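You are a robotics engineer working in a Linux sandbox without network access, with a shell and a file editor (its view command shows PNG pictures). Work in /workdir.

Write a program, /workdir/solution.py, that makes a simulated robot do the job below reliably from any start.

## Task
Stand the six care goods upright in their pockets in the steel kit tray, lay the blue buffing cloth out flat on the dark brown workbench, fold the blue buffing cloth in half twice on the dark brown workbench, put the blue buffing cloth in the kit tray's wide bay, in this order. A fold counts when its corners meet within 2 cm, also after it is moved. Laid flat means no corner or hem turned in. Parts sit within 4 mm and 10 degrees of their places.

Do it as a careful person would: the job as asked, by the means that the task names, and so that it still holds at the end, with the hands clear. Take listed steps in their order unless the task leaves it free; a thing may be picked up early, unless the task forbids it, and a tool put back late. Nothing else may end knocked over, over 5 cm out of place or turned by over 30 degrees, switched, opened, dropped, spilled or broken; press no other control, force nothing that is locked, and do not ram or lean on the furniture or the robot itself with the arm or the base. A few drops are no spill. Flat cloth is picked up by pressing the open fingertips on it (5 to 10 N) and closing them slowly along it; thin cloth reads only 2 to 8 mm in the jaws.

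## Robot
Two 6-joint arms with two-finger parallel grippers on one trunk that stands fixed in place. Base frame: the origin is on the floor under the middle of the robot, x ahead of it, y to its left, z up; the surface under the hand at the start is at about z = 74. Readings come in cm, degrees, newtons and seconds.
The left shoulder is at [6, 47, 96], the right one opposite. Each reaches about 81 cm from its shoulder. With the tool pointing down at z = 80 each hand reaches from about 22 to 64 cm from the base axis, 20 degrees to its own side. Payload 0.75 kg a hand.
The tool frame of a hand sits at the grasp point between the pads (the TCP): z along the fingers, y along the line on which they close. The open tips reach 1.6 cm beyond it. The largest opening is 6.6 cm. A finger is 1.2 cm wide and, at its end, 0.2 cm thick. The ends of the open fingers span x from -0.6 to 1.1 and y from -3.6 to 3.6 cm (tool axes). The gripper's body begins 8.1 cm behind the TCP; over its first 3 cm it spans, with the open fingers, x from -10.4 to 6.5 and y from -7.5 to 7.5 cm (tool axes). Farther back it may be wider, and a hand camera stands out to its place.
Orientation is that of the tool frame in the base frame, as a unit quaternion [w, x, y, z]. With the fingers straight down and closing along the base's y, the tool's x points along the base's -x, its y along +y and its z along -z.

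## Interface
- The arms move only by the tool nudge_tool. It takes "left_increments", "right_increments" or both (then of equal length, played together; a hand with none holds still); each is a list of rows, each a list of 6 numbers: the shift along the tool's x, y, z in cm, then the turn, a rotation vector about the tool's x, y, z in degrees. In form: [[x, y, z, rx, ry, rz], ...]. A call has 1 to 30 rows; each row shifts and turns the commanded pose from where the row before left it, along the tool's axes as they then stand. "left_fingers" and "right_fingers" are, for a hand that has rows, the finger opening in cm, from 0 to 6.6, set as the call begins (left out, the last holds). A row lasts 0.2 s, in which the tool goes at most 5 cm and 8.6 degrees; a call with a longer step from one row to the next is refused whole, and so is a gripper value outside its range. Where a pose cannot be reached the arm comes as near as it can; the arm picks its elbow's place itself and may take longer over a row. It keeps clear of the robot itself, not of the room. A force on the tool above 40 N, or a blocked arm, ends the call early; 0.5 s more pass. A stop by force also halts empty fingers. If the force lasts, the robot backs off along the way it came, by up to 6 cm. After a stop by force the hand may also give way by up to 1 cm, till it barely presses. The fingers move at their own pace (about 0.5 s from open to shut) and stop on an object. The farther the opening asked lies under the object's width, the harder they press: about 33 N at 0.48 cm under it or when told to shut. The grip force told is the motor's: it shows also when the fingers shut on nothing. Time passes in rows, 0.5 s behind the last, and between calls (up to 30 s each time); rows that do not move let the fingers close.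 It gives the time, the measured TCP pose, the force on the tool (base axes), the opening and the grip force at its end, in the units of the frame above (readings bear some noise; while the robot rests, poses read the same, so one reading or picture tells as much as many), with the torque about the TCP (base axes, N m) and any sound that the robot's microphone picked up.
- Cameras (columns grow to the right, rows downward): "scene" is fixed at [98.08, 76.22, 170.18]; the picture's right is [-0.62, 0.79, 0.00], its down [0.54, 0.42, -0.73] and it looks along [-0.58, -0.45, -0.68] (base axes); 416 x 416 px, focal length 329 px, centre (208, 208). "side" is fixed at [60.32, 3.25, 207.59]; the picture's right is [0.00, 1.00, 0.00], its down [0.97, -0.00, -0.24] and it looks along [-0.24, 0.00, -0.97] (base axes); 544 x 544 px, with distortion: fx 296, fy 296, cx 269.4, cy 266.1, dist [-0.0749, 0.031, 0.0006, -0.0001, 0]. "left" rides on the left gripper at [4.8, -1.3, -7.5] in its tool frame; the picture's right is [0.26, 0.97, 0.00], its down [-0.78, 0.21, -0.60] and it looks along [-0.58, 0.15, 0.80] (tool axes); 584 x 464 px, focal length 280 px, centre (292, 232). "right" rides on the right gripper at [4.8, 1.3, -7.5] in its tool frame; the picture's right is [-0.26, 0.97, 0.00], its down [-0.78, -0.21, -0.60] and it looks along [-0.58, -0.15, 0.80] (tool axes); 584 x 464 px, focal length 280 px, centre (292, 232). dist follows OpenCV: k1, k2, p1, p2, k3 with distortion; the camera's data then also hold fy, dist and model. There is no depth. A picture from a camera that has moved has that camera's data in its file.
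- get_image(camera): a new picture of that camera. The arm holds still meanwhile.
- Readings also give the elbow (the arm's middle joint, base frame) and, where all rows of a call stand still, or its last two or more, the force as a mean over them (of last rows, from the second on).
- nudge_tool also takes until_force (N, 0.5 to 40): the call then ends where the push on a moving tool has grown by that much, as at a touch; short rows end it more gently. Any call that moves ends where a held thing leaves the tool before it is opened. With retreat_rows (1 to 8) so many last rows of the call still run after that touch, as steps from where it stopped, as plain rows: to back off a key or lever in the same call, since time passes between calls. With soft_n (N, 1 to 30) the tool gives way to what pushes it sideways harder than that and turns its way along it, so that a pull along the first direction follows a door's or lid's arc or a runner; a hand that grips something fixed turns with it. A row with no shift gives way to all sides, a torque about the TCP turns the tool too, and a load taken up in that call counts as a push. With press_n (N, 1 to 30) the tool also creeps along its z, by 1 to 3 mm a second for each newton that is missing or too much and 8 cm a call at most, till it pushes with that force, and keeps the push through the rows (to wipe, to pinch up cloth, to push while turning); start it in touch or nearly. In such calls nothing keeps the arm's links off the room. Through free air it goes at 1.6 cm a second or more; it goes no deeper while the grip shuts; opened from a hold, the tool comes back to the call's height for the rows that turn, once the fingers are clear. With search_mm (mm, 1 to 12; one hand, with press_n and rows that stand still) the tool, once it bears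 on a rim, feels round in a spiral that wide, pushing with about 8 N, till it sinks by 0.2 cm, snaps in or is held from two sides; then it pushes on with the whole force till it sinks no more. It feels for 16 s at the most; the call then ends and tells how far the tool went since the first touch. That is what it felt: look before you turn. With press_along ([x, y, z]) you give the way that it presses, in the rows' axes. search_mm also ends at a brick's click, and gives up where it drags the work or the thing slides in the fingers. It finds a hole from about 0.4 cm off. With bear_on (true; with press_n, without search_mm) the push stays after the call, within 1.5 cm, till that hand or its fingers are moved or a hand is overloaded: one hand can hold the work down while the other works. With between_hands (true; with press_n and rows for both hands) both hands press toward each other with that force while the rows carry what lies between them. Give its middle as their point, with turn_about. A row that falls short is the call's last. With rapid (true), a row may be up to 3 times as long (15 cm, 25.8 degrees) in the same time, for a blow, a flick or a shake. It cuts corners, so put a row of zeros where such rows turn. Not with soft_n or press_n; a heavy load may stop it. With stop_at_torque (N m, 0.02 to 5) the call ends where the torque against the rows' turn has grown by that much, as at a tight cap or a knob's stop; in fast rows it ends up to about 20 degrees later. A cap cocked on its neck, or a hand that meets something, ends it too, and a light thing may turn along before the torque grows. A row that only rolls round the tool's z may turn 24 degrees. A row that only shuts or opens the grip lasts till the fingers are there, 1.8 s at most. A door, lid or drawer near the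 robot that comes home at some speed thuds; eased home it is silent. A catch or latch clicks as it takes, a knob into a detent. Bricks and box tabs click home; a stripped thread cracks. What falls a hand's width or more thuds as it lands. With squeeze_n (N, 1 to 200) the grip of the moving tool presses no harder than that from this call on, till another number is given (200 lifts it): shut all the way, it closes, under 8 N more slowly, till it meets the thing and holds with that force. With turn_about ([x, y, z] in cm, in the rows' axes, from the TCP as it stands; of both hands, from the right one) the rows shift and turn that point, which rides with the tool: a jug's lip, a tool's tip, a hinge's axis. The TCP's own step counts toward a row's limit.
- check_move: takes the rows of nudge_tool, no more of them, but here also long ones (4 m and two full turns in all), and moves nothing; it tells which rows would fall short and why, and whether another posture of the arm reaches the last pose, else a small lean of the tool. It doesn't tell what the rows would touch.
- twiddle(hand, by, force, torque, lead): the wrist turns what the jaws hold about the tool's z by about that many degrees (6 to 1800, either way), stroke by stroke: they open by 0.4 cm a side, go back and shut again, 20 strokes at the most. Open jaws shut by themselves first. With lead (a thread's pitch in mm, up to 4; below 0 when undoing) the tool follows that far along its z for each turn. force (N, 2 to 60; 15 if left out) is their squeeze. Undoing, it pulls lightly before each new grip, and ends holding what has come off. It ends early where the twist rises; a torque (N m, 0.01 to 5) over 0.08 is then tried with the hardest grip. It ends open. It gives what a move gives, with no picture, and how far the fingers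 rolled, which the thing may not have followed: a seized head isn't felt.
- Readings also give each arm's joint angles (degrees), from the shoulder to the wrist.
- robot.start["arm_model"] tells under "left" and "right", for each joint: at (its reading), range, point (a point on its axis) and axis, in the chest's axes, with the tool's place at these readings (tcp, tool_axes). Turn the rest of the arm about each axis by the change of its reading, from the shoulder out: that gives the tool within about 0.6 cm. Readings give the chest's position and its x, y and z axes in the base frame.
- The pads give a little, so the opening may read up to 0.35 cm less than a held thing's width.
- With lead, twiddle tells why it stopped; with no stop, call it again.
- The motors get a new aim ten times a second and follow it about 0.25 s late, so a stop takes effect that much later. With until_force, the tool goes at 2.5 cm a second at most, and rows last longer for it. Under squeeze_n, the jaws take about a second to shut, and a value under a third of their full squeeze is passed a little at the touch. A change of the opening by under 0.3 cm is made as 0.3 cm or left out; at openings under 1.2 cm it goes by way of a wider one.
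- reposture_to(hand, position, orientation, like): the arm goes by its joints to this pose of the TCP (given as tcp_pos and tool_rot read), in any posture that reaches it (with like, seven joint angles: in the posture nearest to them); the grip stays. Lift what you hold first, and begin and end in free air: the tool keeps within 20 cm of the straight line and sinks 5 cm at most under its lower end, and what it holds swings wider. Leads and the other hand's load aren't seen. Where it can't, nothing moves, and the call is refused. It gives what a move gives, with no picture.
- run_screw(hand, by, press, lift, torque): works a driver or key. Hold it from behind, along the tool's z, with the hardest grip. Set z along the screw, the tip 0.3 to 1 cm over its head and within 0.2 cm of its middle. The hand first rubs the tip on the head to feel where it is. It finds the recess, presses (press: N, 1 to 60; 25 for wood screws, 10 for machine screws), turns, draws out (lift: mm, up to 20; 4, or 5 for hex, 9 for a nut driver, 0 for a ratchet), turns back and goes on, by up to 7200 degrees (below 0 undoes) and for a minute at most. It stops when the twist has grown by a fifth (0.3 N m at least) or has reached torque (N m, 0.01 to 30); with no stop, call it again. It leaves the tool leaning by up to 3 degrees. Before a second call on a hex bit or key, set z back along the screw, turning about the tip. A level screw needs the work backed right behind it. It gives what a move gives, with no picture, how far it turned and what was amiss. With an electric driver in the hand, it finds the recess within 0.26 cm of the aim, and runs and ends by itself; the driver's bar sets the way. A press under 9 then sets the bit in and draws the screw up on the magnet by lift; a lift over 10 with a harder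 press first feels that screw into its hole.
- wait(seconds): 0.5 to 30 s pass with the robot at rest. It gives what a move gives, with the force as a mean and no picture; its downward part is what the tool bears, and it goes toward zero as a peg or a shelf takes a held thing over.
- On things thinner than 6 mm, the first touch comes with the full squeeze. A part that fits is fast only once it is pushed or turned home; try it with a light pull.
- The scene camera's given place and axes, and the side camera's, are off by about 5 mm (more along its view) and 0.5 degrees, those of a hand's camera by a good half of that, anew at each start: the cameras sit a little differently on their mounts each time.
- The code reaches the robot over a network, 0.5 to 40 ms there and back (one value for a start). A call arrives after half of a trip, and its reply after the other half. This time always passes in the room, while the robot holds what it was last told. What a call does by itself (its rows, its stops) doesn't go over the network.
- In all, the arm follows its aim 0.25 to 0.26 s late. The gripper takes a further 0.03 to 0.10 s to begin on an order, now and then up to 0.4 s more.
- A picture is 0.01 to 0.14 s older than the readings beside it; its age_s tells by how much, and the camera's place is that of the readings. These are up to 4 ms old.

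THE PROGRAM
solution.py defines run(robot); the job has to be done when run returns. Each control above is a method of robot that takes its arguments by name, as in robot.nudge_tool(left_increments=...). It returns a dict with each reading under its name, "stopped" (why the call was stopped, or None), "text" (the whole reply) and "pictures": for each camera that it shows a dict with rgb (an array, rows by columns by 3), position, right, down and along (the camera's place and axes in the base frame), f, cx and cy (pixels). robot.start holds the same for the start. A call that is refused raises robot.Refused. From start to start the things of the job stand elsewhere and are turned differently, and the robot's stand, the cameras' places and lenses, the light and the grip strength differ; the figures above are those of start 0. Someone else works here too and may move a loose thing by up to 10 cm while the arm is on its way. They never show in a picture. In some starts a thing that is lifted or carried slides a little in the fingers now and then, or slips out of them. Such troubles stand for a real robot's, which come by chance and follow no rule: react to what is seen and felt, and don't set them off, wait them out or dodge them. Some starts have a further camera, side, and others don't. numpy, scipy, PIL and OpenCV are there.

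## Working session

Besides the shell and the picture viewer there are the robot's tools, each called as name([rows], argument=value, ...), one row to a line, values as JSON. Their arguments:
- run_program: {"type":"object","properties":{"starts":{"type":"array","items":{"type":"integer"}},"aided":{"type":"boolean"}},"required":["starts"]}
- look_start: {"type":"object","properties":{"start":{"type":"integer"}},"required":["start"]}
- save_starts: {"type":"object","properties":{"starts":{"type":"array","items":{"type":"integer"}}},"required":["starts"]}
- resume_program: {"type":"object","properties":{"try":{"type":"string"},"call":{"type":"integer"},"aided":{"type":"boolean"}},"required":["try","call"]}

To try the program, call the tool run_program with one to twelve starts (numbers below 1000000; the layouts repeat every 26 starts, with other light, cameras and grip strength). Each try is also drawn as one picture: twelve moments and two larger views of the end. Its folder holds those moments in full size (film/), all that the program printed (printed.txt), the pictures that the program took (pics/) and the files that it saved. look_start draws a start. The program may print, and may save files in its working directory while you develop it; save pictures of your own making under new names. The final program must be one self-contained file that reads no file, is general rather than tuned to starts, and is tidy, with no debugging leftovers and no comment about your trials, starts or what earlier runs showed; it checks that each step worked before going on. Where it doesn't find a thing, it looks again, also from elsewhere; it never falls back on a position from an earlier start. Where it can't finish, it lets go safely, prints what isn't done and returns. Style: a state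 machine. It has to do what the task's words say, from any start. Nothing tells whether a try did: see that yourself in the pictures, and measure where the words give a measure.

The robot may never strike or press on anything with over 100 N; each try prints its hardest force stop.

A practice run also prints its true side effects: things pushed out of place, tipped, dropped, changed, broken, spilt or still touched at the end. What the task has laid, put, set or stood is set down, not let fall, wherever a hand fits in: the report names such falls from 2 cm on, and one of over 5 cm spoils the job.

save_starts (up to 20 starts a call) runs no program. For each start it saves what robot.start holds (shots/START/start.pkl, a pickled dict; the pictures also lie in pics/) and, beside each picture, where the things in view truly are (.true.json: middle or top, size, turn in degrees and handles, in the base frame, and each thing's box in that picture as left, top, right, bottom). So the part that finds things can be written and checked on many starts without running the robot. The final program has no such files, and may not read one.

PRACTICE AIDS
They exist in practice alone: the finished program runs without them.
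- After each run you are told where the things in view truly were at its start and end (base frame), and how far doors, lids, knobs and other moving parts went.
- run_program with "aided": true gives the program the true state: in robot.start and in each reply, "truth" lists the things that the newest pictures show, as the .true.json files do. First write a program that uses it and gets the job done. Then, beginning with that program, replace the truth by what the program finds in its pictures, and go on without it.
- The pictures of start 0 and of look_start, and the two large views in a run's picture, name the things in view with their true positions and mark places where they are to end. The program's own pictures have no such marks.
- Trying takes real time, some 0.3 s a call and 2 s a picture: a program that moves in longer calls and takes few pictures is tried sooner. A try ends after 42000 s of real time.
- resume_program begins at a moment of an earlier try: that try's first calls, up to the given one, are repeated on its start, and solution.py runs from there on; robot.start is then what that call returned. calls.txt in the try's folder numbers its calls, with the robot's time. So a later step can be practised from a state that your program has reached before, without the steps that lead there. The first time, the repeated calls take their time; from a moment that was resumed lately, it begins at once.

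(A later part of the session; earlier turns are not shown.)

```bash
cd /workdir && cat src/h_hold.py
```

```text
# ---------------------------------------------------------------- holding the cloth

FINGERTIP = vec(0.35, 0, TIP)
JOINT_SOFTNESS = vec(0.16, 0.16, 0.19, 0.5, 0.5, 0.5)
LEANS = np.arange(0.0, 72.0)
SPREAD, SWEEP = 4.0, 1.5


def tips_at(point, R):
    return Pose(point - R @ FINGERTIP, R)


def lean_needed(arm, point, R, axis, reach):
    """The least turn of the tool about `axis` through its tips that brings the wrist within `reach`."""
    back = R @ (arm.model.wrist - FINGERTIP)
    along, angles = axis * (axis @ back), np.radians(LEANS)[:, None]
    wrists = point + along + (back - along) * np.cos(angles) + np.cross(axis, back) * np.sin(angles)
    wrists = arm.base_fault(arm.errors).local(wrists)
    bent = arm.model.posture(wrists)[:, 1] - arm.errors[1] < arm.model.limits[1, 1] - 2.5
    easy = bent & (np.linalg.norm(wrists - arm.shoulder, axis=1) < reach)
    return LEANS[easy.argmax() if easy.any() else -1]


def reaching(arm, point, R):
    """The tool with its tips at the point and axes R, leaning away from its shoulder as far as it has to."""
    axis = np.cross(unit(flat(point - arm.shoulder)), UP)
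    return tips_at(point, turn(lean_needed(arm, point, R, axis, 57.0) * axis) @ R)


@functools.lru_cache(maxsize=None)
def gripper_tree():
    return spatial.cKDTree(gripper_cloud(SPREAD))


def arms_apart(joints):
    """The gap between the arms at the given joint angles."""
    if len(joints) < 2:
        return np.inf
    tools = [arm.tool_at(q) for arm, q in joints.items()]
    limbs = [np.linspace(tool.apply(arm.model.wrist), arm.model.chain(q + arm.errors[:6])[1][2], 7)
             for tool, (arm, q) in zip(tools, joints.items())]
    hands = gripper_tree().query(tools[0].local(tools[1].apply(gripper_cloud(SPREAD))))[0].min()
    forearms = [gripper_tree().query(tool.local(limb))[0].min() - 5.5 for tool, limb in zip(tools, limbs[::-1])]
    return min(hands, *forearms, spatial.distance.cdist(*limbs).min() - 11)


def passage(world, joints, stages, room=0.3, opening=3.0):
    """The arms' joints after they have gone from `joints` through stages of poses, or None if they cannot."""
    joints = dict(joints)
    for stage in stages:
        for arm, pose in zip(joints, stage):
            path = arm.line([pose], 3.0, seed=joints[arm])
            if path is None or any(q[4] < 10 or abs(q[5]) > 172 for q in path):
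                WHY['joints ' + arm.side] += 1
                return None
            if world.gaps(pose.apply(gripper_cloud(opening)))[1:].min() < room:
                WHY['room %s %s' % (arm.side, 'walls foam plate bin rags t t t t t t t'.split()[world.gaps(pose.apply(gripper_cloud(opening)))[1:].argmin()])] += 1
                return None
            joints[arm] = path[-1]
        if arms_apart(joints) < 1.5:
            WHY['apart'] += 1
            return None
    return joints


class Pinch:
    """How a hand sets its open fingertips on the cloth round a point, with its camera facing `yaw`.

    It leans about the line of its fingertips as far as reach and room ask; `joints` is None where no lean will do."""

    def __init__(self, world, arm, point, yaw, eye_distance=18.0):
        self.world, self.arm, self.point, self.yaw, self.eye_distance = world, arm, on_bench(point), yaw, eye_distance
        self.level, ahead = pointing_down(yaw), direction(yaw)
        axis = np.cross(ahead * np.sign(ahead @ (self.point - arm.shoulder)), UP)
        least, self.joints = lean_needed(arm, self.point, self.level, axis, 57.5), None
        for self.lean in [lean for lean in (least, least + 10, least + 20, least + 30) if lean <= 48] + [-12, -24] * int(least == 0):
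            R = turn(self.lean * axis) @ self.level
            edge = vec(0.5 * np.clip(-R[2, 0] / 0.15, -1, 1), 0, 0)
            self.tool = Pose(self.point + 0.2 * UP - R @ (FINGERTIP + edge), R)
            self.gap = min(world.gaps(self.tool.apply(gripper_cloud(SPREAD)))[1:].min(), self.tool.apply(GRIPPER[-8:])[:, 2].min() - BENCH - 0.8)
            self.joints = arm.joints_for(self.tool, np.zeros(6)) if self.gap > 0.8 else None
            if self.joints is not None:
                break

    def shifted(self, shift):
        return Pinch(self.world, self.arm, self.point + shift, self.yaw, self.eye_distance)

    def nudged(self, shift):
        """The shifted pinch if the hand reaches it, else this one."""
        pinch = self.shifted(shift)
        return self if pinch.joints is None else pinch

    def sideways(self, way):
        """The direction in which the fingers close, as far as it goes that way."""
        closing = self.level[:, 1]
        return closing * np.clip(1.5 * closing @ unit(way), -1, 1)

    def pressing(self, force):
        """Joints at which the fingertips bear down with about that force."""
        return self.joints - 0.46 * force * JOINT_SOFTNESS * self.arm.model.jacobian(self.joints)[1][2]

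    def lookout_joints(self):
        """Joints above the pinch at which the camera looks at its place, or None."""
        tool = Pose(self.point - self.tool.R @ self.arm.mount.apply(self.eye_distance * unit((0, -0.4, 1))), self.tool.R)
        for height in (8, 11, 14):
            tool = tool.shifted(over(BENCH + height, tool.apply(FINGERTIP)[2]) * UP)
            if self.world.gaps(tool.apply(gripper_cloud(OPEN))).min() > 1.0:
                return self.arm.joints_for(tool, self.joints)
        return None

    def cost(self):
        """How awkward the pinch is; infinite where the hand does not reach or fit, with some reach to spare."""
        if self.joints is None or abs(self.joints[5]) > 165 or self.joints[4] < 12 or self.lookout_joints is None \
                or self.shifted(1.8 * unit(flat(self.point - self.arm.shoulder))).joints is None:
            return np.inf
        return (self.lean / 25) ** 2 + 0.6 * over(2.5, self.gap) + over(abs(self.joints[5]), 90) / 60


class Carry:
    """One or two hands that carry the cloth together, to stations: their middle's x, y and z, their turn and their span.

    A single hand leads the cloth away from a point `behind` it."""

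    def __init__(self, pinches, behind=None):
        self.pinches, self.arms = pinches, [pinch.arm for pinch in pinches]
        self.behind = behind
        self.middle = np.mean([pinch.point for pinch in pinches], axis=0)
        self.line = pinches[0].point - (pinches[-1].point if behind is None else behind)
        self.station = vec(*self.middle[:2], BENCH + 2.2, 0, norm(pinches[0].point - pinches[-1].point))

    def tips(self, station):
        return [station[:3] + about_z(station[3]) @ unit(pinch.point - self.middle) * station[4] / 2 for pinch in self.pinches]

    def stages(self, stations, step=4.0):
        """The tools' poses on the way through the stations."""
        fine = [self.station]
        for end in stations:
            change = np.abs(end - fine[-1])
            fine += list(np.linspace(fine[-1], end, int(max(norm(change[:3]), change[3] / 3, change[4] / 2) / step) + 2)[1:])
        return [[reaching(pinch.arm, tip, about_z(station[3]) @ pinch.level) for pinch, tip in zip(self.pinches, self.tips(station))]
                for station in fine[1:]]

    def passable(self, world, stations):
        return passage(world, {pinch.arm: pinch.joints for pinch in self.pinches}, self.stages(stations, 6.0)) is not None


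@dataclasses.dataclass
class FaceGrip:
    """How a hand takes all the layers of a folded cloth near an open corner, `inset` from its `side` and `depth` inside its hem.

    A stroke raises the end into an arch. The hand then lies over, slides its lower finger in under the arch and shuts."""

    world: World
    arm: Arm
    stroker: Arm
    corner: np.ndarray
    inward: np.ndarray
    side: np.ndarray
    inset: float
    depth: float
    gathered: float
    facing: float
    askew: float

    ROLL, GAPE = 60.0, 6.0

    def __post_init__(self):
        self.hem = self.corner - self.inset * self.side
        self.way = about_z(self.askew * np.cross(self.side, self.inward)[2]) @ self.inward
        self.level, self.axis = pointing_down(heading(self.way) + self.facing), np.cross(self.way, UP)

    def stroke(self):
        deep = (1.4 + OPEN / 2 * abs(self.way @ self.side)) / (self.way @ self.inward)
        return Pinch(self.world, self.stroker, self.hem + deep * self.way, heading(self.way) + 180 * (self.stroker is not self.arm), 20.0)

    def shifted(self, shift):
        return dataclasses.replace(self, corner=self.corner + shift)

    def pose(self, point, roll, spin=0.0):
        """The tool with its tips at a point, lying over by `roll` and turned about the vertical by `spin`."""
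        return reaching(self.arm, point, about_z(spin) @ turn(roll * self.axis) @ self.level)

    def lower_tip(self, depth, height):
        """The open tool lying over with its lower fingertip so far inside the hem and above the bench."""
        R = turn(self.ROLL * self.axis) @ self.level
        return Pose(self.hem + depth * self.way + height * UP - R @ (FINGERTIP - vec(0, np.sign(R[2, 1]) * self.GAPE / 2, 0)), R)

    def tip_of(self, tool):
        """How far inside the hem and above the bench the open tool's lower fingertip is."""
        tip = tool.apply(FINGERTIP - vec(0, np.sign(tool.R[2, 1]) * self.GAPE / 2, 0)) - self.hem
        return vec(tip @ self.way, tip[2])

    def lying_over(self):
        return [self.pose(self.hem - 3 * self.way + 5 * UP, 0.5 * self.ROLL), self.lower_tip(-2.2, 1.5), self.lower_tip(-1.6, 0.5)]

    def shut(self):
        return tips_at(self.hem + self.depth * self.way + 1.1 * UP, turn(48 * self.axis) @ self.level)

    def joints_when_in(self):
        """The joints with the finger under the arch, or None if the hand does not reach or fit on the way there."""
        if not np.isfinite(self.stroke.cost):
            WHY['stroke ' + self.arm.side] += 1
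            return None
        poses = [*self.lying_over(), self.lower_tip(-1.1, -0.1), self.lower_tip(self.depth, 0.5)]
        joints = self.arm.joints_for(poses[0], np.zeros(6))
        return None if joints is None else passage(self.world, {self.arm: joints}, [[pose] for pose in poses], 1.0)


class Hands:
    """What the hands do with the cloth."""

    def __init__(self, body, calibration):
        self.body, self.calibration = body, calibration
        self.taken_at, self.blanks = {}, {}

    def outlook(self, arm, joints):
        """The view that the open hand would have at these joints."""
        if arm not in self.blanks:
            self.body.set_fingers([arm], OPEN, squeeze_n=200)
            self.blanks[arm] = self.body.look(arm)
        view = copy.copy(self.blanks[arm])
        view.pose = arm.camera_at(joints)[0]
        return view

    def overlook(self, arm, points, clear=82.0):
        """Joints from which a hand sees all the points as well as it can."""
        aims = points.mean(0) + box_points((-4, 0, 4), (-4, 0, 4), (0,))[::2]
        options = [q for aim in aims for q in arm.viewpoints(aim, (22, 27, 33, 40), clear)]
        if not options:
            raise Trouble("the %s hand cannot see the cloth" % arm.side)
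        return max(options, key=lambda q: np.log(sharpness(self.outlook(arm, q), points) + 1e-4).sum())

    def look_from(self, arm, joints):
        self.body.rise(arm, 82)
        self.body.travel(arm, joints, 86, OPEN)
        return self.body.look(arm)

    def look_for(self, sheet, arm, joints, point, radius):
        """Look from these joints. Returns the view and how far from its charted place it shows the cloth round a point."""
        view = self.look_from(arm, joints)
        shift = sheet.offset(view, point, radius)
        if shift is None:
            raise Trouble("the cloth does not lie as it was seen")
        return view, shift

    def glance(self, sheet, arm, corner, inward, side):
        """The same from above a folded cloth's corner."""
        steps = np.arange(-2.5, 9, 1.4)
        self.body.park(self.body.other(arm))
        joints = self.overlook(arm, corner + box_points(steps, steps, (0,))[:, :2] @ np.array([inward, -side]))
        return self.look_for(sheet, arm, joints, corner, 6.0)

    def sight(self, sheet, pinch, point, radius, on_line=False):
        """The same from above a pinch, across it by the white line there if the pinch is to be on one."""
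        view, shift = self.look_for(sheet, pinch.arm, pinch.lookout_joints, point, radius)
        return shift + white_line(view, pinch.point + shift, unit(pinch.point - point)) if on_line else shift

    def press(self, pinch, opening, force):
        """Set the fingertips down on the cloth; on the bench, that also tells how high they truly are."""
        body, arm = self.body, pinch.arm
        if pinch.joints is None:
            raise Trouble("the %s hand does not reach the cloth" % arm.side)
        body.move(arm, [pinch.tool.shifted(4 * UP), pinch.tool.shifted(1.2 * UP)], 2.5, opening)
        body.settle([arm], 0.22)
        self.slide([pinch], None, force)
        P('  pressed', arm.side, 'lean', pinch.lean, (arm.tool.p - pinch.tool.p).round(1), 'F', arm.force[2])
        if pinch.world.level_at(pinch.point) == BENCH:
            self.calibration.touch(arm, arm.tool.p[2] - pinch.tool.p[2] - 0.1)

    def slide(self, pinches, opening, force):
        """Set the fingers' opening while the hands go on to pinches close by, bearing down."""
        paths = {pinch.arm: np.linspace(pinch.arm.goal, pinch.pressing(force), 5)[1:] for pinch in pinches}
        self.body.follow(paths, opening, free=False, squeeze_n=60)

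    def pinch(self, pinch, inward):
        """Press the open fingertips on the cloth, draw the outer one to the inner one and lift a little. Returns the pinch then.

        The closing fingers push the soft arm aside. It lifts from where it then is, since springing back would pleat the cloth."""
        body, arm = self.body, pinch.arm
        for force in (7, 9):
            self.press(pinch, SPREAD, force)
            shut = pinch.nudged(pinch.sideways(inward) * SPREAD / 2)
            self.taken_at[arm] = shut.tool
            with contextlib.suppress(Slip):
                self.slide([shut], 0.0, force)
            P('  aside', flat(arm.tool.p - shut.tool.p)[:2], (arm.tool.p - shut.tool.p)[2].round(2))
            shut = shut.nudged(flat(arm.tool.p - shut.tool.p))
            with contextlib.suppress(Slip):
                body.follow({arm: [shut.pressing(4)] + (arm.line([shut.tool.shifted(2 * UP)], 1.0, seed=shut.joints) or [])}, 0.0, free=False)
            P('  pinched', arm.side, arm.opening, flat(arm.tool.p - shut.tool.p)[:2])
            if self.holding(arm):
                return shut
        raise Trouble("the %s hand does not get hold of the cloth" % arm.side)

    def arch(self, grip):
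        """Gather the end into an arch that is high enough to stand by itself."""
        body, arm = self.body, grip.stroker
        self.press(grip.stroke, OPEN, 5.5)
        with contextlib.suppress(Slip):
            body.follow({arm: [arm.goal] * 2}, grip.gathered, free=False, squeeze_n=200)
        with contextlib.suppress(Slip):
            body.move(arm, [grip.stroke.tool.shifted(1.3 * UP)], 1.0, grip.gathered + 0.5, free=False)
        body.move(arm, [grip.stroke.tool.shifted(3.5 * UP)], 1.5, OPEN, free=False)

    def smooth(self, pinch):
        """Press the fingertips astride an arch and part them, so that it lies flat again."""
        self.set_down_on(pinch, 2.5)
        self.body.follow({pinch.arm: [pinch.arm.goal] * 3}, OPEN, free=False)
        self.body.move(pinch.arm, [pinch.tool.shifted(4 * UP)], 1.5, free=False)

    def slide_under(self, grip):
        """Feel for the bench with the lower finger, and slide it along the bench in under the arch."""
        body, arm = self.body, grip.arm
        body.settle([arm], 0.2)
        CLOTH('arch', grip)
        body.move(arm, [grip.lower_tip(-1.4, -0.8)], 0.4, free=False)
        floor = grip.tip_of(arm.tool)[1]
        P('  touch', grip.tip_of(arm.tool), arm.force)
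        body.move(arm, [grip.lower_tip(-1.2, floor - 0.25), grip.lower_tip(grip.depth - 1.1, floor - 0.25)], 0.5, free=False)
        P('  slid', grip.tip_of(arm.tool), arm.force)
        lag = np.clip(grip.depth - 1.1 - grip.tip_of(arm.tool)[0], 0, 1.2)
        body.move(arm, [grip.lower_tip(grip.depth - 1.1 + lag, floor - 0.1), grip.lower_tip(grip.depth + lag / 2, floor + 0.6)], 0.5, free=False)
        P('  in', grip.tip_of(arm.tool))

    def shut_on(self, grip, thickness):
        """Lie over, slide in and shut the fingers. If they hold less than that thickness, a layer is left out, and they open again."""
        body, arm = self.body, grip.arm
        body.move(arm, grip.lying_over(), 2.5, grip.GAPE)
        self.slide_under(grip)
        body.follow({arm: arm.line([grip.shut()], 1.0, 3)}, 0.0, free=False)
        CLOTH('shut %.2f' % arm.opening, grip)
        if not thickness < arm.opening < 2.0:
            body.follow({arm: arm.line([grip.lower_tip(grip.depth - 0.5, 0.6)], 1.0, 3)}, grip.GAPE, free=False)
            raise Trouble("the fingers do not hold all the layers")
        self.taken_at[arm] = grip.shut()

    def take_by_faces(self, sheet, grip, thickness):
        """Take a folded cloth's end, each hand after a look of its own, or else leave it smooth. Returns the grip as it then is."""
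        body, arm, stroker = self.body, grip.arm, grip.stroker
        own = None if stroker is arm else self.glance(sheet, arm, grip.corner, grip.inward, grip.side)[1]
        body.park(body.other(stroker))
        stroked = grip.shifted(self.sight(sheet, grip.stroke, grip.corner, 6.0))
        self.arch(stroked)
        grip = stroked if own is None else grip.shifted(own)
        try:
            if own is not None:
                body.park(stroker)
                body.travel(arm, arm.joints_for(grip.lying_over()[0].shifted(5 * UP), np.zeros(6)), 86)
            self.shut_on(grip, thickness)
        except Trouble:
            if arm.tool.p[2] < BENCH + 6:
                body.move(arm, [grip.lower_tip(-2.2, 1.4), grip.lying_over()[0]], 1.0, grip.GAPE, free=False)
            body.park(body.other(stroker))
            self.smooth(stroked.stroke)
            raise
        return grip

    def set_down_on(self, pinch, opening):
        """Come over a pinch and bear lightly on the cloth there with the open fingertips."""
        self.body.rise(pinch.arm, 82)
        above = (pinch.arm.joints_for(pinch.tool.shifted(height * UP), pinch.joints) for height in (7, 5, 4))
        self.body.travel(pinch.arm, next((q for q in above if q is not None), None), 81, opening)
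        self.press(pinch, opening, 4.5)

    def lay_down(self, arm, laying, leaving):
        """Take the cloth through the poses, open the fingers and withdraw."""
        self.body.move(arm, laying, 2.0, free=False)
        if not self.holding(arm):
            raise Trouble("the cloth has left the fingers")
        self.body.follow({arm: arm.line([laying[-1].shifted(0.45 * UP)], 1.0, 2)}, 2.2, free=False)
        self.taken_at.clear()
        self.body.move(arm, leaving, 1.5, free=False)

    def holding(self, arm, least=0.12):
        return arm in self.taken_at and least < arm.opening < 2.0

    def carry(self, carry, stations, step=2.5):
        self.body.move_both(dict(zip(carry.arms, zip(*carry.stages(stations)))), step, free=False)
        carry.station = stations[-1]
        if not all(self.holding(arm) for arm in carry.arms):
            raise Trouble("the cloth has left the fingers")

    def stretch(self, carry, step, most):
        """Part the hands until the cloth between them holds them back; returns their span then."""
        while True:
            span = norm(np.subtract(*[arm.tool.apply(FINGERTIP) for arm in carry.arms]))
            P('  span %.1f lag %.2f' % (span, carry.station[4] - span))
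            if carry.station[4] - span > 0.75 or carry.station[4] + step > most:
                return span
            self.carry(carry, [carry.station + vec(0, 0, 0, 0, step)])

    def iron(self, strokes):
        """Land the fingertips and part them under pressure, so that the pinched pleats lie flat again."""
        fitting = [all(pinch.joints is not None for pinch in stroke) for stroke in strokes]
        P('  iron', fitting)
        self.body.move_both({landed.arm: [reaching(landed.arm, landed.point + 1.2 * UP, landed.level) if not fits
                                          else landed.tool.shifted(0.4 * UP)] for (landed, _), fits in zip(strokes, fitting)}, 1.5, free=False)
        for pinches, opening in zip(zip(*itertools.compress(strokes, fitting)), (None, SPREAD + 0.4)):
            self.slide(pinches, opening, 4)

    def let_go(self, carry, opening):
        """Open the fingers and draw them up and away."""
        self.body.set_fingers(carry.arms, opening)
        self.taken_at.clear()
        paths = {}
        for arm, tip in zip(carry.arms, carry.tips(carry.station)):
            tool, away = arm.tool_at(arm.goal), unit(flat(arm.shoulder - tip))
            paths[arm] = [tool.shifted(3 * UP + away), tool.shifted(10 * UP + 5 * away)]
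        self.body.move_both(paths, 1.5, free=False)

    def put_back(self):
        """Lower what the hands hold to where they took it, let go, and rise."""
        body = self.body
        tools = {arm: tool for arm, tool in self.taken_at.items() if self.holding(arm, 0.02)}
        if tools:
            above = lambda arm: tools[arm].shifted(max(arm.tool.p[2] - tools[arm].p[2], 2) * UP)
            far = [arm for arm in tools if norm(flat(arm.tool.p - tools[arm].p)) > 8]
            if far and len(tools) == 1:
                body.rise(far[0], BENCH + 29)
            for stage in (above, lambda arm: tools[arm].shifted(0.8 * UP)):
                goals = {arm: arm.joints_for(stage(arm), np.zeros(6)) for arm in tools}
                if all(q is not None for q in goals.values()):
                    count = max(len(arm.sweep(q)) for arm, q in goals.items())
                    body.follow({arm: np.linspace(arm.goal, q, 2 * count + 1)[1:] for arm, q in goals.items()}, free=False)
        body.set_fingers(body.arms, SPREAD, squeeze_n=200)
        self.taken_at.clear()
        for arm in body.arms:
            body.rise(arm)
```

```bash
cd /workdir && cat src/i_lay.py
```

```text
# ---------------------------------------------------------------- where and how to lay the cloth

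def slant(arm, points, ahead=None):
    """Roughly the sine of the lean with which a hand reaches points on the bench, leaning outward or along `ahead`."""
    reach = points[..., :2] - arm.shoulder[:2]
    distance = np.linalg.norm(reach, axis=-1)
    along = distance if ahead is None else np.abs((reach * ahead[..., :2]).sum(-1))
    spare = 55.0 ** 2 - distance ** 2 + along ** 2
    return np.maximum(along - np.sqrt(np.abs(spare)) * np.sign(spare), 0) / 21.6


class Berths:
    """The places and headings at which a shape might be laid on the bench, each with its cost.

    In a berth's frame y runs along the shape, to the left, and the hands lay it along x, moving the `way` given by a sign."""

    def __init__(self, world, depth, length, hang, yaw=0.0):
        grid = np.meshgrid(np.arange(28, 62, 1.5), np.arange(-40, 36, 1.5), yaw + np.arange(-36, 37, 6.0), (1, -1), (7.5, 4.0))
        self.x, self.y, self.yaw, self.way, self.drag = (values.ravel() for values in grid)
        self.world, self.depth, self.hang = world, depth, hang
        self.ahead = np.column_stack([np.cos(np.radians(self.yaw)), np.sin(np.radians(self.yaw))])
        self.left = self.ahead[:, ::-1] * (-1, 1)
        self.end = self.way * (depth / 2 - 1.6)
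        self.start = self.end - self.way * (hang + self.drag)
        self.cost = ((self.yaw - yaw) / 40) ** 2 + (7.5 - self.drag) / 3
        across = np.linspace(-length / 2, length / 2, 9)
        room = np.min([on_chart(world.room, self.at(x, y)) for x in np.linspace(-depth / 2, depth / 2, 5) for y in across], 0)
        self.cost += 0.4 * over(3.5, room) ** 2 + 1e3 * (room < 0.8)
        self.keep_clear([self.start - 2 * self.way], across, 2.0)
        for place in world.cramped:
            self.cost += 2 * np.exp(-(np.hypot(self.x - place[0], self.y - place[1]) / 4) ** 2)

    def at(self, x, y):
        return np.column_stack([self.x, self.y]) + self.ahead * np.reshape(x, (-1, 1)) + self.left * np.reshape(y, (-1, 1))

    def keep_clear(self, xs, ys, margin):
        """Charge for points that come near to what stands on the bench."""
        gap = np.min([on_chart(self.world.to_any, self.at(x, y)) for x in xs for y in ys], 0)
        self.cost += 0.5 * over(margin + 1.5, gap) ** 2 + 1e3 * (gap < margin - 1.5)

    def mind_bin(self, x, y):
        """Charge for a hand at a point whose body may come near to the bin."""
        self.cost += 0.25 * over(12.5, on_chart(self.world.to_bin, self.at(x, y))) ** 2

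    def reach(self, arm, x, y, weight, ahead=None):
        """The cost of a hand's coming to a point."""
        points = self.at(x, y)
        sine = slant(arm, points, ahead)
        near = over(25.5, points[:, 0]) + over(26, np.linalg.norm(points - arm.shoulder[:2], axis=1))
        return weight * sine ** 2 + 100 * over(sine, 0.72) + near * min(weight, 4) / 4

    def carried_by(self, arms, span, weight):
        for arm in arms:
            y = arm.sign * span / 2
            self.cost += self.reach(arm, self.start, y, 1.0) + self.reach(arm, self.end, y, weight)
            self.mind_bin(self.end, y)

    def best(self, cost=0.0, count=14):
        """The cheapest berths that differ from each other."""
        cost = self.cost + cost
        for _ in range(count):
            i = cost.argmin()
            if cost[i] > 200:
                return
            frame = Pose(vec(self.x[i], self.y[i], BENCH), about_z(self.yaw[i]))
            yield Lay(frame, self.way[i], self.start[i], self.end[i], self.hang, cost[i])
            near = np.hypot(self.x - self.x[i], self.y - self.y[i]) + np.abs(self.yaw - self.yaw[i]) / 4 < 2.9
            cost = np.where(near & (self.way == self.way[i]), np.inf, cost)


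class Lay(collections.namedtuple("Lay", "frame way start end hang cost")):
    """The hanging cloth is lowered along a slope, so that its lower edge lands first and trails."""

    SHARES = (0.1, 0.25, 0.5, 0.75, 0.9, 1.0)

    def station(self, carry, x, height, span):
        spin = wrap(heading(self.frame.R[:, 1] if len(carry.arms) > 1 else self.way * self.frame.R[:, 0]) - heading(carry.line))
        return vec(*self.frame.apply((x, 0, height)), spin, span)

    def lifting(self, carry, span):
        start = self.station(carry, self.start, self.hang + 3.5, span)
        between = carry.station + (start - carry.station) * vec(0.25, 0.25, 0.7, 0.25, 0.0)
        return [carry.station + vec(0, 0, 4, 0, 0), between, start]

    def lowering(self, carry, span):
        return [self.station(carry, self.start + share * (self.end - self.start), 1.2 + (self.hang - 1.2) * (1 - share ** 1.3), span)
                for share in self.SHARES]

    def ironing(self, carry, span):
        """For each hand, the pinch with which it lands, sweeping its corner out, and the one at which its parted fingers end."""
        strokes, ahead = [], self.way * self.frame.R[:, 0]
        station = self.lowering(carry, span)[-2]
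        for held, tip in zip(carry.pinches, carry.tips(station)):
            outward, onward = (unit(tip - station[:3]), 2.3 * ahead) if len(carry.arms) > 1 else (ahead, 0)
            landed = Pinch(held.world, held.arm, tip - SWEEP * outward + onward, held.yaw + station[3])
            strokes.append((landed, landed.shifted(SWEEP * outward + landed.sideways(outward) * SPREAD / 2 + 2.2 * ahead)))
        return strokes


def pinches_near(world, sheet, arm, place, hem):
    """The best few pinches near a place on the outline that have both fingertips on the cloth, with their costs.

    Fingers that close along the `hem` leave the least of it to turn over."""
    centres = place + box_points(*[np.arange(-8, 8, 0.25)] * 2, (0,))
    distances, found = np.linalg.norm(centres - place, axis=1), {90: [], -90: []}
    for askew in np.arange(-90, 90, 22.5):
        closing = about_z(askew) @ hem
        inside = np.min([on_chart(sheet.depth, centres + side * closing) for side in (-SPREAD / 2 - 0.7, 0, SPREAD / 2 + 0.7)], 0)
        far = distances + 100 * (inside < 1.1)
        for facing in found:
            pinch = Pinch(world, arm, centres[far.argmin()], heading(closing) + facing)
            found[facing].append((pinch.cost + far.min() / 2 + abs(askew) / 60, pinch))
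    cost = lambda entry: entry[0]
    return sorted([entry for own in found.values() for entry in sorted(own, key=cost)[:2] if cost(entry) < 50], key=cost)


def pinch_pairs(options, count=8):
    """The best pairs of pinches, from two lists with costs, at which the arms keep clear of each other."""
    pairs = sorted(itertools.product(*options), key=lambda pair: pair[0][0] + pair[1][0])
    apart = lambda a, b: min(arms_apart({a.arm: first, b.arm: second}) for first, second in
                             ((a.joints, b.joints), (a.lookout_joints, b.joints), (a.joints, b.lookout_joints)))
    return itertools.islice(((a, b) for (_, a), (_, b) in pairs if apart(a, b) > 2.5), count)


def folding_pinches(world, arm, middle, frame):
    """The pinches, with their costs, that a hand can make at the middle of the flat cloth's short hem."""
    pinches = [Pinch(world, arm, middle - 2 * arm.sign * frame.R[:, 1], heading(frame.R[:, 0]) + facing, 25.0) for facing in (-90, 90)]
    return [(pinch.cost, pinch) for pinch in pinches if np.isfinite(pinch.cost)]


def long_hems(sheet, shunned):
    """Pairs of the outline's tips that may end a long hem that lies on top, with how doubtful each is, the likeliest first."""
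    found = []
    for a, b in itertools.combinations(sheet.tips(), 2):
        flaws = [tip.flaw + min(min(angle_between(leg, unit(other.place - tip.place)) for leg in tip.legs) / 30, 1)
                 for tip, other in ((a, b), (b, a))]
        shortfall = LENGTH - norm(a.place - b.place)
        doubt = 0.6 * sum(flaws) + min(flaws) + max((shortfall / 4.5) ** 2, -shortfall) + 6 * (1 - sheet.alignment(a.place, b.place))
        repeated = shunned is not None and norm((a.place + b.place) / 2 - shunned) < 8
        found.append((doubt + 3 * repeated, a.place, b.place))
    return sorted(found, key=lambda entry: entry[0])


def far_ends(sheet):
    """The two points of the outline that are the farthest apart."""
    distances = spatial.distance.cdist(sheet.outline, sheet.outline)
    return [sheet.outline[i] for i in np.unravel_index(distances.argmax(), distances.shape)]


Spreading = collections.namedtuple("Spreading", "ends carry lay least most")


def plan_spreading(world, arms, sheet, ends, is_hem):
    """How to take the cloth at two ends, stretch it and lay it down again, or None.

    Held by a diagonal, its other two corners then show. Held by a long hem it lies flat, if it keeps the same face up."""
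    left, right = arms
    berths = Berths(world, WIDTH, LENGTH, 26.0) if is_hem else Berths(world, 23.5, 47.0, 22.0)
    berths.carried_by(arms, 31.5 if is_hem else 39.0, 3.0)
    if is_hem:
        berths.cost += sum(berths.reach(arm, 0, arm.sign * 17.4, 6.0, berths.left) for arm in arms)
        berths.mind_bin(0, -17.4)
    else:
        berths.cost += np.min([berths.reach(arm, -berths.way * 9.5, arm.sign * 5, 4.0) for arm in arms], 0)
    foldable = lambda lay: not is_hem or all(folding_pinches(world, arm, lay.frame.apply((0, arm.sign * y, 0)), lay.frame)
                                             for arm in arms for y in (LENGTH / 2 - 1, LENGTH / 2 + 1))
    for ends in sorted((ends, ends[::-1]), key=lambda pair: sum(norm(end - arm.shoulder) ** 2 for end, arm in zip(pair, arms))):
        hem = unit(ends[0] - ends[1])
        leading = np.sign((ends[0] - sheet.outline.mean(0)) @ np.cross(hem, UP))
        for pinches in pinch_pairs([pinches_near(world, sheet, arm, end, hem) for arm, end in zip(arms, ends)]):
            carry = Carry(pinches)
            least, most = (carry.station[4] - 5.0, LENGTH - 5.5) if is_hem else (max(carry.station[4] - 5.0, 24.0), 43.0)
            lays = berths.best(1e3 * (berths.way != leading), 40) if is_hem else berths.best(7.0 * (berths.way < 0), 16)
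            for lay in itertools.islice(filter(foldable, lays), 12):
                if all(pinch.joints is not None for stroke in lay.ironing(carry, most - 3) for pinch in stroke if is_hem) \
                        and all(carry.passable(world, lay.lifting(carry, least) + lay.lowering(carry, span)) for span in (least, most)):
                    return Spreading(ends, carry, lay, least, most)
    return None


def plan_pulling(world, arms, sheet, places):
    """How one hand can take the cloth near one of the places and draw it out long across the bench, or None."""
    berths = Berths(world, 40.0, 22.0, 35.0, 90.0)
    berths.cost += sum(berths.reach(arm, 19 * arm.sign, 0, 4.0) for arm in arms)
    berths.mind_bin(-19, 0)
    for place in places:
        near = sheet.outline[np.linalg.norm(sheet.outline - place, axis=1) < 10]
        inward = unit(near.mean(0) - place + 0.02 * (sheet.outline.mean(0) - place))
        spin = wrap(berths.yaw + 90 * (1 + berths.way) - heading(inward))
        for arm in sorted(arms, key=lambda arm: norm(place - arm.shoulder)):
            cost = berths.reach(arm, berths.start, 0, 1.0) + berths.reach(arm, berths.end, 0, 6.0, berths.left)
            for _, pinch in pinches_near(world, sheet, arm, place, inward)[:3]:
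                carry = Carry([pinch], pinch.point + 20 * inward)
                for lay in berths.best(cost + np.abs(spin) / 120, 8):
                    if carry.passable(world, high_lifting(carry, lay) + lay.lowering(carry, 0)):
                        return Spreading([place], carry, lay, 0, 0)
    return None


def high_lifting(carry, lay):
    """Stations that lift the cloth straight up before they take it anywhere."""
    start = lay.station(carry, lay.start, lay.hang + 3, 0)
    return [carry.station + vec(0, 0, lay.hang + 6, 0, 0), start + vec(0, 0, 5, 0, 0), start]


def face_grips(world, arms, corner, inward, side, sizes, askews):
    """The face grips at a corner that the first of the arms has reach and room for, each with its joints when it is in."""
    arm = arms[0]
    for askew, stroker, facing in itertools.product(askews, arms, (90 * arm.sign, -90 * arm.sign)):
        grip = FaceGrip(world, arm, stroker, corner, inward, side, *sizes, facing, askew)
        joints = grip.joints_when_in()
        if joints is not None:
            yield grip, joints


def folding_over(grip, corner):
    """The poses that roll a strip's gripped end over and draw it onto the corner at the other end, and those that leave it.

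    The hand stays so low that the cloth to either side of it stands up instead of flopping over."""
    along = unit(corner - grip.corner)
    side = unit(grip.side - along * (grip.side @ along))
    half = norm(corner - grip.corner) / 2
    crease, run = corner - grip.inset * side - half * along, half - grip.depth + V.get("over", 0.2)
    stations = ((-0.9, 3.6, 38), (-0.76, 5.2, 5), (-0.46, 5.5, -25), (0, 5.0, -22), (0.44, 4.7, -22), (0.82, 3.7, -22), (0.97, 2.6, -27), (1, 1.2, -40))
    beyond = crease + (run + 3.3) * along
    return ([grip.pose(crease + share * run * along + height * UP, roll) for share, height, roll in stations],
            [grip.pose(beyond + 2.8 * UP, -28), grip.pose(beyond + 10 * UP, -10)])


def plan_second_fold(world, arm, corners, side):
    """The grip with which the right hand folds a strip from one open corner onto the other, or None."""
    for grip, joints in face_grips(world, [arm], corners[0], unit(corners[1] - corners[0]), side, (7.6, V.get("depth2", 1.7), V.get("span2", 3.3)), (0, 10, -10)):
        if passage(world, joints, [[pose] for pose in itertools.chain([grip.shut()], *folding_over(grip, corners[1]))]):
            return grip
    return None


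def plan_first_fold(world, arms, sheet):
    """How to take the flat cloth by the middles of its short hems and lay it down as a strip, or None."""
    left, right = arms
    frame = sheet.rectangle()[0]
    middles = [(sheet.corner(1, arm.sign)[0] + sheet.corner(-1, arm.sign)[0]) / 2 for arm in arms]
    options = [folding_pinches(world, arm, middle, frame) for arm, middle in zip(arms, middles)]
    berths = Berths(world, WIDTH / 2, LENGTH, 14.5)
    berths.carried_by(arms, LENGTH - 4, 6.0)
    end, hem = LENGTH / 2, -berths.way * WIDTH / 4
    wrist = lambda arm, x, y: np.linalg.norm(berths.at(x, y) - arm.shoulder[:2], axis=1)
    berths.cost += 0.15 * over(wrist(right, 0, end + 8.5), 55.5) ** 2 + 0.15 * over(wrist(right, 0, -end - 17), 53) ** 2
    berths.cost += 0.05 * over(wrist(left, hem * 0.3, end + 13), 52) ** 2 + berths.reach(left, hem * 0.3, end - 1.4, 3.0, berths.left)
    berths.cost += 1.5 * (berths.way < 0) + 3 * (berths.drag < 7)
    for sign, offset in ((1, 0.3 * hem), (-1, 0 * hem)):
        berths.keep_clear([offset + x for x in (-6.5, 2, 10.4)], (sign * (end + 10), sign * (end + 15.5)), 1.5)
    for plan_on, pinches in itertools.product((plan_stowing_cloth, plan_dragging), pinch_pairs(options, 2)):
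        carry = Carry(pinches)
        for lay in berths.best(count=20):
            side = -lay.way * lay.frame.R[:, 0]
            corners = [lay.frame.apply((0, y, 0)) + side * WIDTH / 4 for y in (-end, end)]
            span = carry.station[4]
            if carry.passable(world, lay.lifting(carry, span) + lay.lowering(carry, span)) \
                    and plan_second_fold(world, right, corners, side) \
                    and plan_on(world, arms, corners[1], -lay.frame.R[:, 1], side):
                return middles, carry, lay
    return None


Stowing = collections.namedtuple("Stowing", "spin carrying laying leaving smoothing")


def stowing(grip, way, roll):
    """The poses that carry the folded cloth to the tray's bay, lay it in and leave it, and the pinch that smooths its arch.

    The far end lands first and trails. At the last the hand swerves, so that the loose corners trail too and cannot tuck under."""
    tray = grip.world.tray
    spin = wrap(heading(way * tray.R[:, 1]) - heading(grip.inward))
    inward, side = about_z(spin) @ grip.inward, about_z(spin) @ grip.side
    hem = tray.apply((BAY, 0, FLOOR)) - 8.7 * inward + (7.3 - grip.inset) * side
    at = lambda behind, aside, height, lean=roll: grip.pose(hem + (grip.depth + behind) * inward + aside * side + height * UP, lean, spin)
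    stations = ((21, -3.6, 21), (19, -3.0, 18.7), (15, -1.6, 15.5), (11, -0.2, 12), (6.5, 1.4, 8.3), (3, 2.1, 5), (1.2, 1.5, 3.2), (0.3, 0.6, 2), (0, 0, 1.3))
    high = grip.hem + 30 * UP + 8 * grip.way
    across = flat(at(*stations[0]).apply(FINGERTIP) - high)
    carrying = [grip.pose(grip.hem + 6 * UP + 4 * grip.way, 45), grip.pose(grip.hem + 15 * UP + 7 * grip.way, 35)]
    carrying += [grip.pose(high + share * across, 35, share * spin) for share in np.linspace(0, 1, 7)]
    return Stowing(spin, carrying, [at(*station) for station in stations], [at(-1.5, 0, 3), at(-2.6, 0, 5.5, 0.8 * roll), at(-2.6, 0, 12, 0.3 * roll)],
                   Pinch(grip.world, grip.arm, hem + 1.2 * inward, heading(inward)))


def plan_stowing_cloth(world, arms, corner, inward, side, inset=5.5):
    """The left hand's grip on the folded cloth and how it takes it to the bay, or None."""
    for grip, joints in face_grips(world, arms, corner, inward, side, (inset, V.get('depth4', 2.1), 2.6), (0, 12)):
        for roll, way in itertools.product((35, 27, 19), sorted((1, -1), key=lambda way: -way * world.tray.R[:, 1] @ inward)):
            plan = stowing(grip, way, roll)
            if passage(world, joints, [[pose] for pose in [grip.shut()] + plan.carrying + plan.laying + plan.leaving], 0.1, 1.4):
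                P('  way', way, 'roll', roll, 'smooth', plan.smoothing.joints is not None, plan.smoothing.lean)
                return grip, plan
    return None


def plan_dragging(world, arms, corner, inward, side):
    """How a hand, bearing on the folded cloth's middle, slides it to where it can be taken: the pinches on the way, or None."""
    arm_of = lambda along, across: along * QUARTER[1] / 2 * inward + across * QUARTER[0] / 2 * side
    middle, (left, right) = corner + arm_of(1, -1), arms
    berths = Berths(world, *QUARTER, 0.0)
    turns = wrap(berths.yaw - 90 - heading(inward))
    wrist = np.linalg.norm(berths.at(0, QUARTER[1] / 2 + 14) - left.shoulder[:2], axis=1)
    berths.keep_clear((-9, 0, 9), QUARTER[1] / 2 + vec(10, 15.5), 2.0)
    cost = 0.1 * over(wrist, 50) ** 2 + 0.1 * over(30, wrist) ** 2 + berths.reach(right, 0, -3, 6.0) + 1e3 * (berths.way < 0)
    for lay in berths.best(cost + np.hypot(berths.x - middle[0], berths.y - middle[1]) / 10 + np.abs(turns) / 60, 20):
        shift, spin = lay.frame.p - middle, wrap(heading(-lay.frame.R[:, 1]) - heading(inward))
        shares = np.linspace(0, 1, int(max(norm(shift), abs(spin) / 6)) + 3)
        swept = [middle + share * shift + about_z(share * spin) @ arm_of(*signs) for share in shares for signs in itertools.product((-1, 0, 1), repeat=2)]
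        room = on_chart(world.room, np.array(swept))
        if room.min() >= min(room[:9].min(), 1.0) - 0.4 \
                and plan_stowing_cloth(world, arms, lay.frame.p + about_z(spin) @ (corner - middle), about_z(spin) @ inward, about_z(spin) @ side):
            for arm, yaw in itertools.product((right, left), heading(inward) + vec(0, 180, 90, -90)):
                pinches = [Pinch(world, arm, middle + share * shift, yaw + share * spin) for share in shares]
                if all(pinch.joints is not None for pinch in pinches) and np.isfinite(pinches[0].cost) \
                        and np.abs(np.diff([pinch.joints for pinch in pinches], axis=0)).max() < 8:
                    return pinches
    return None
```

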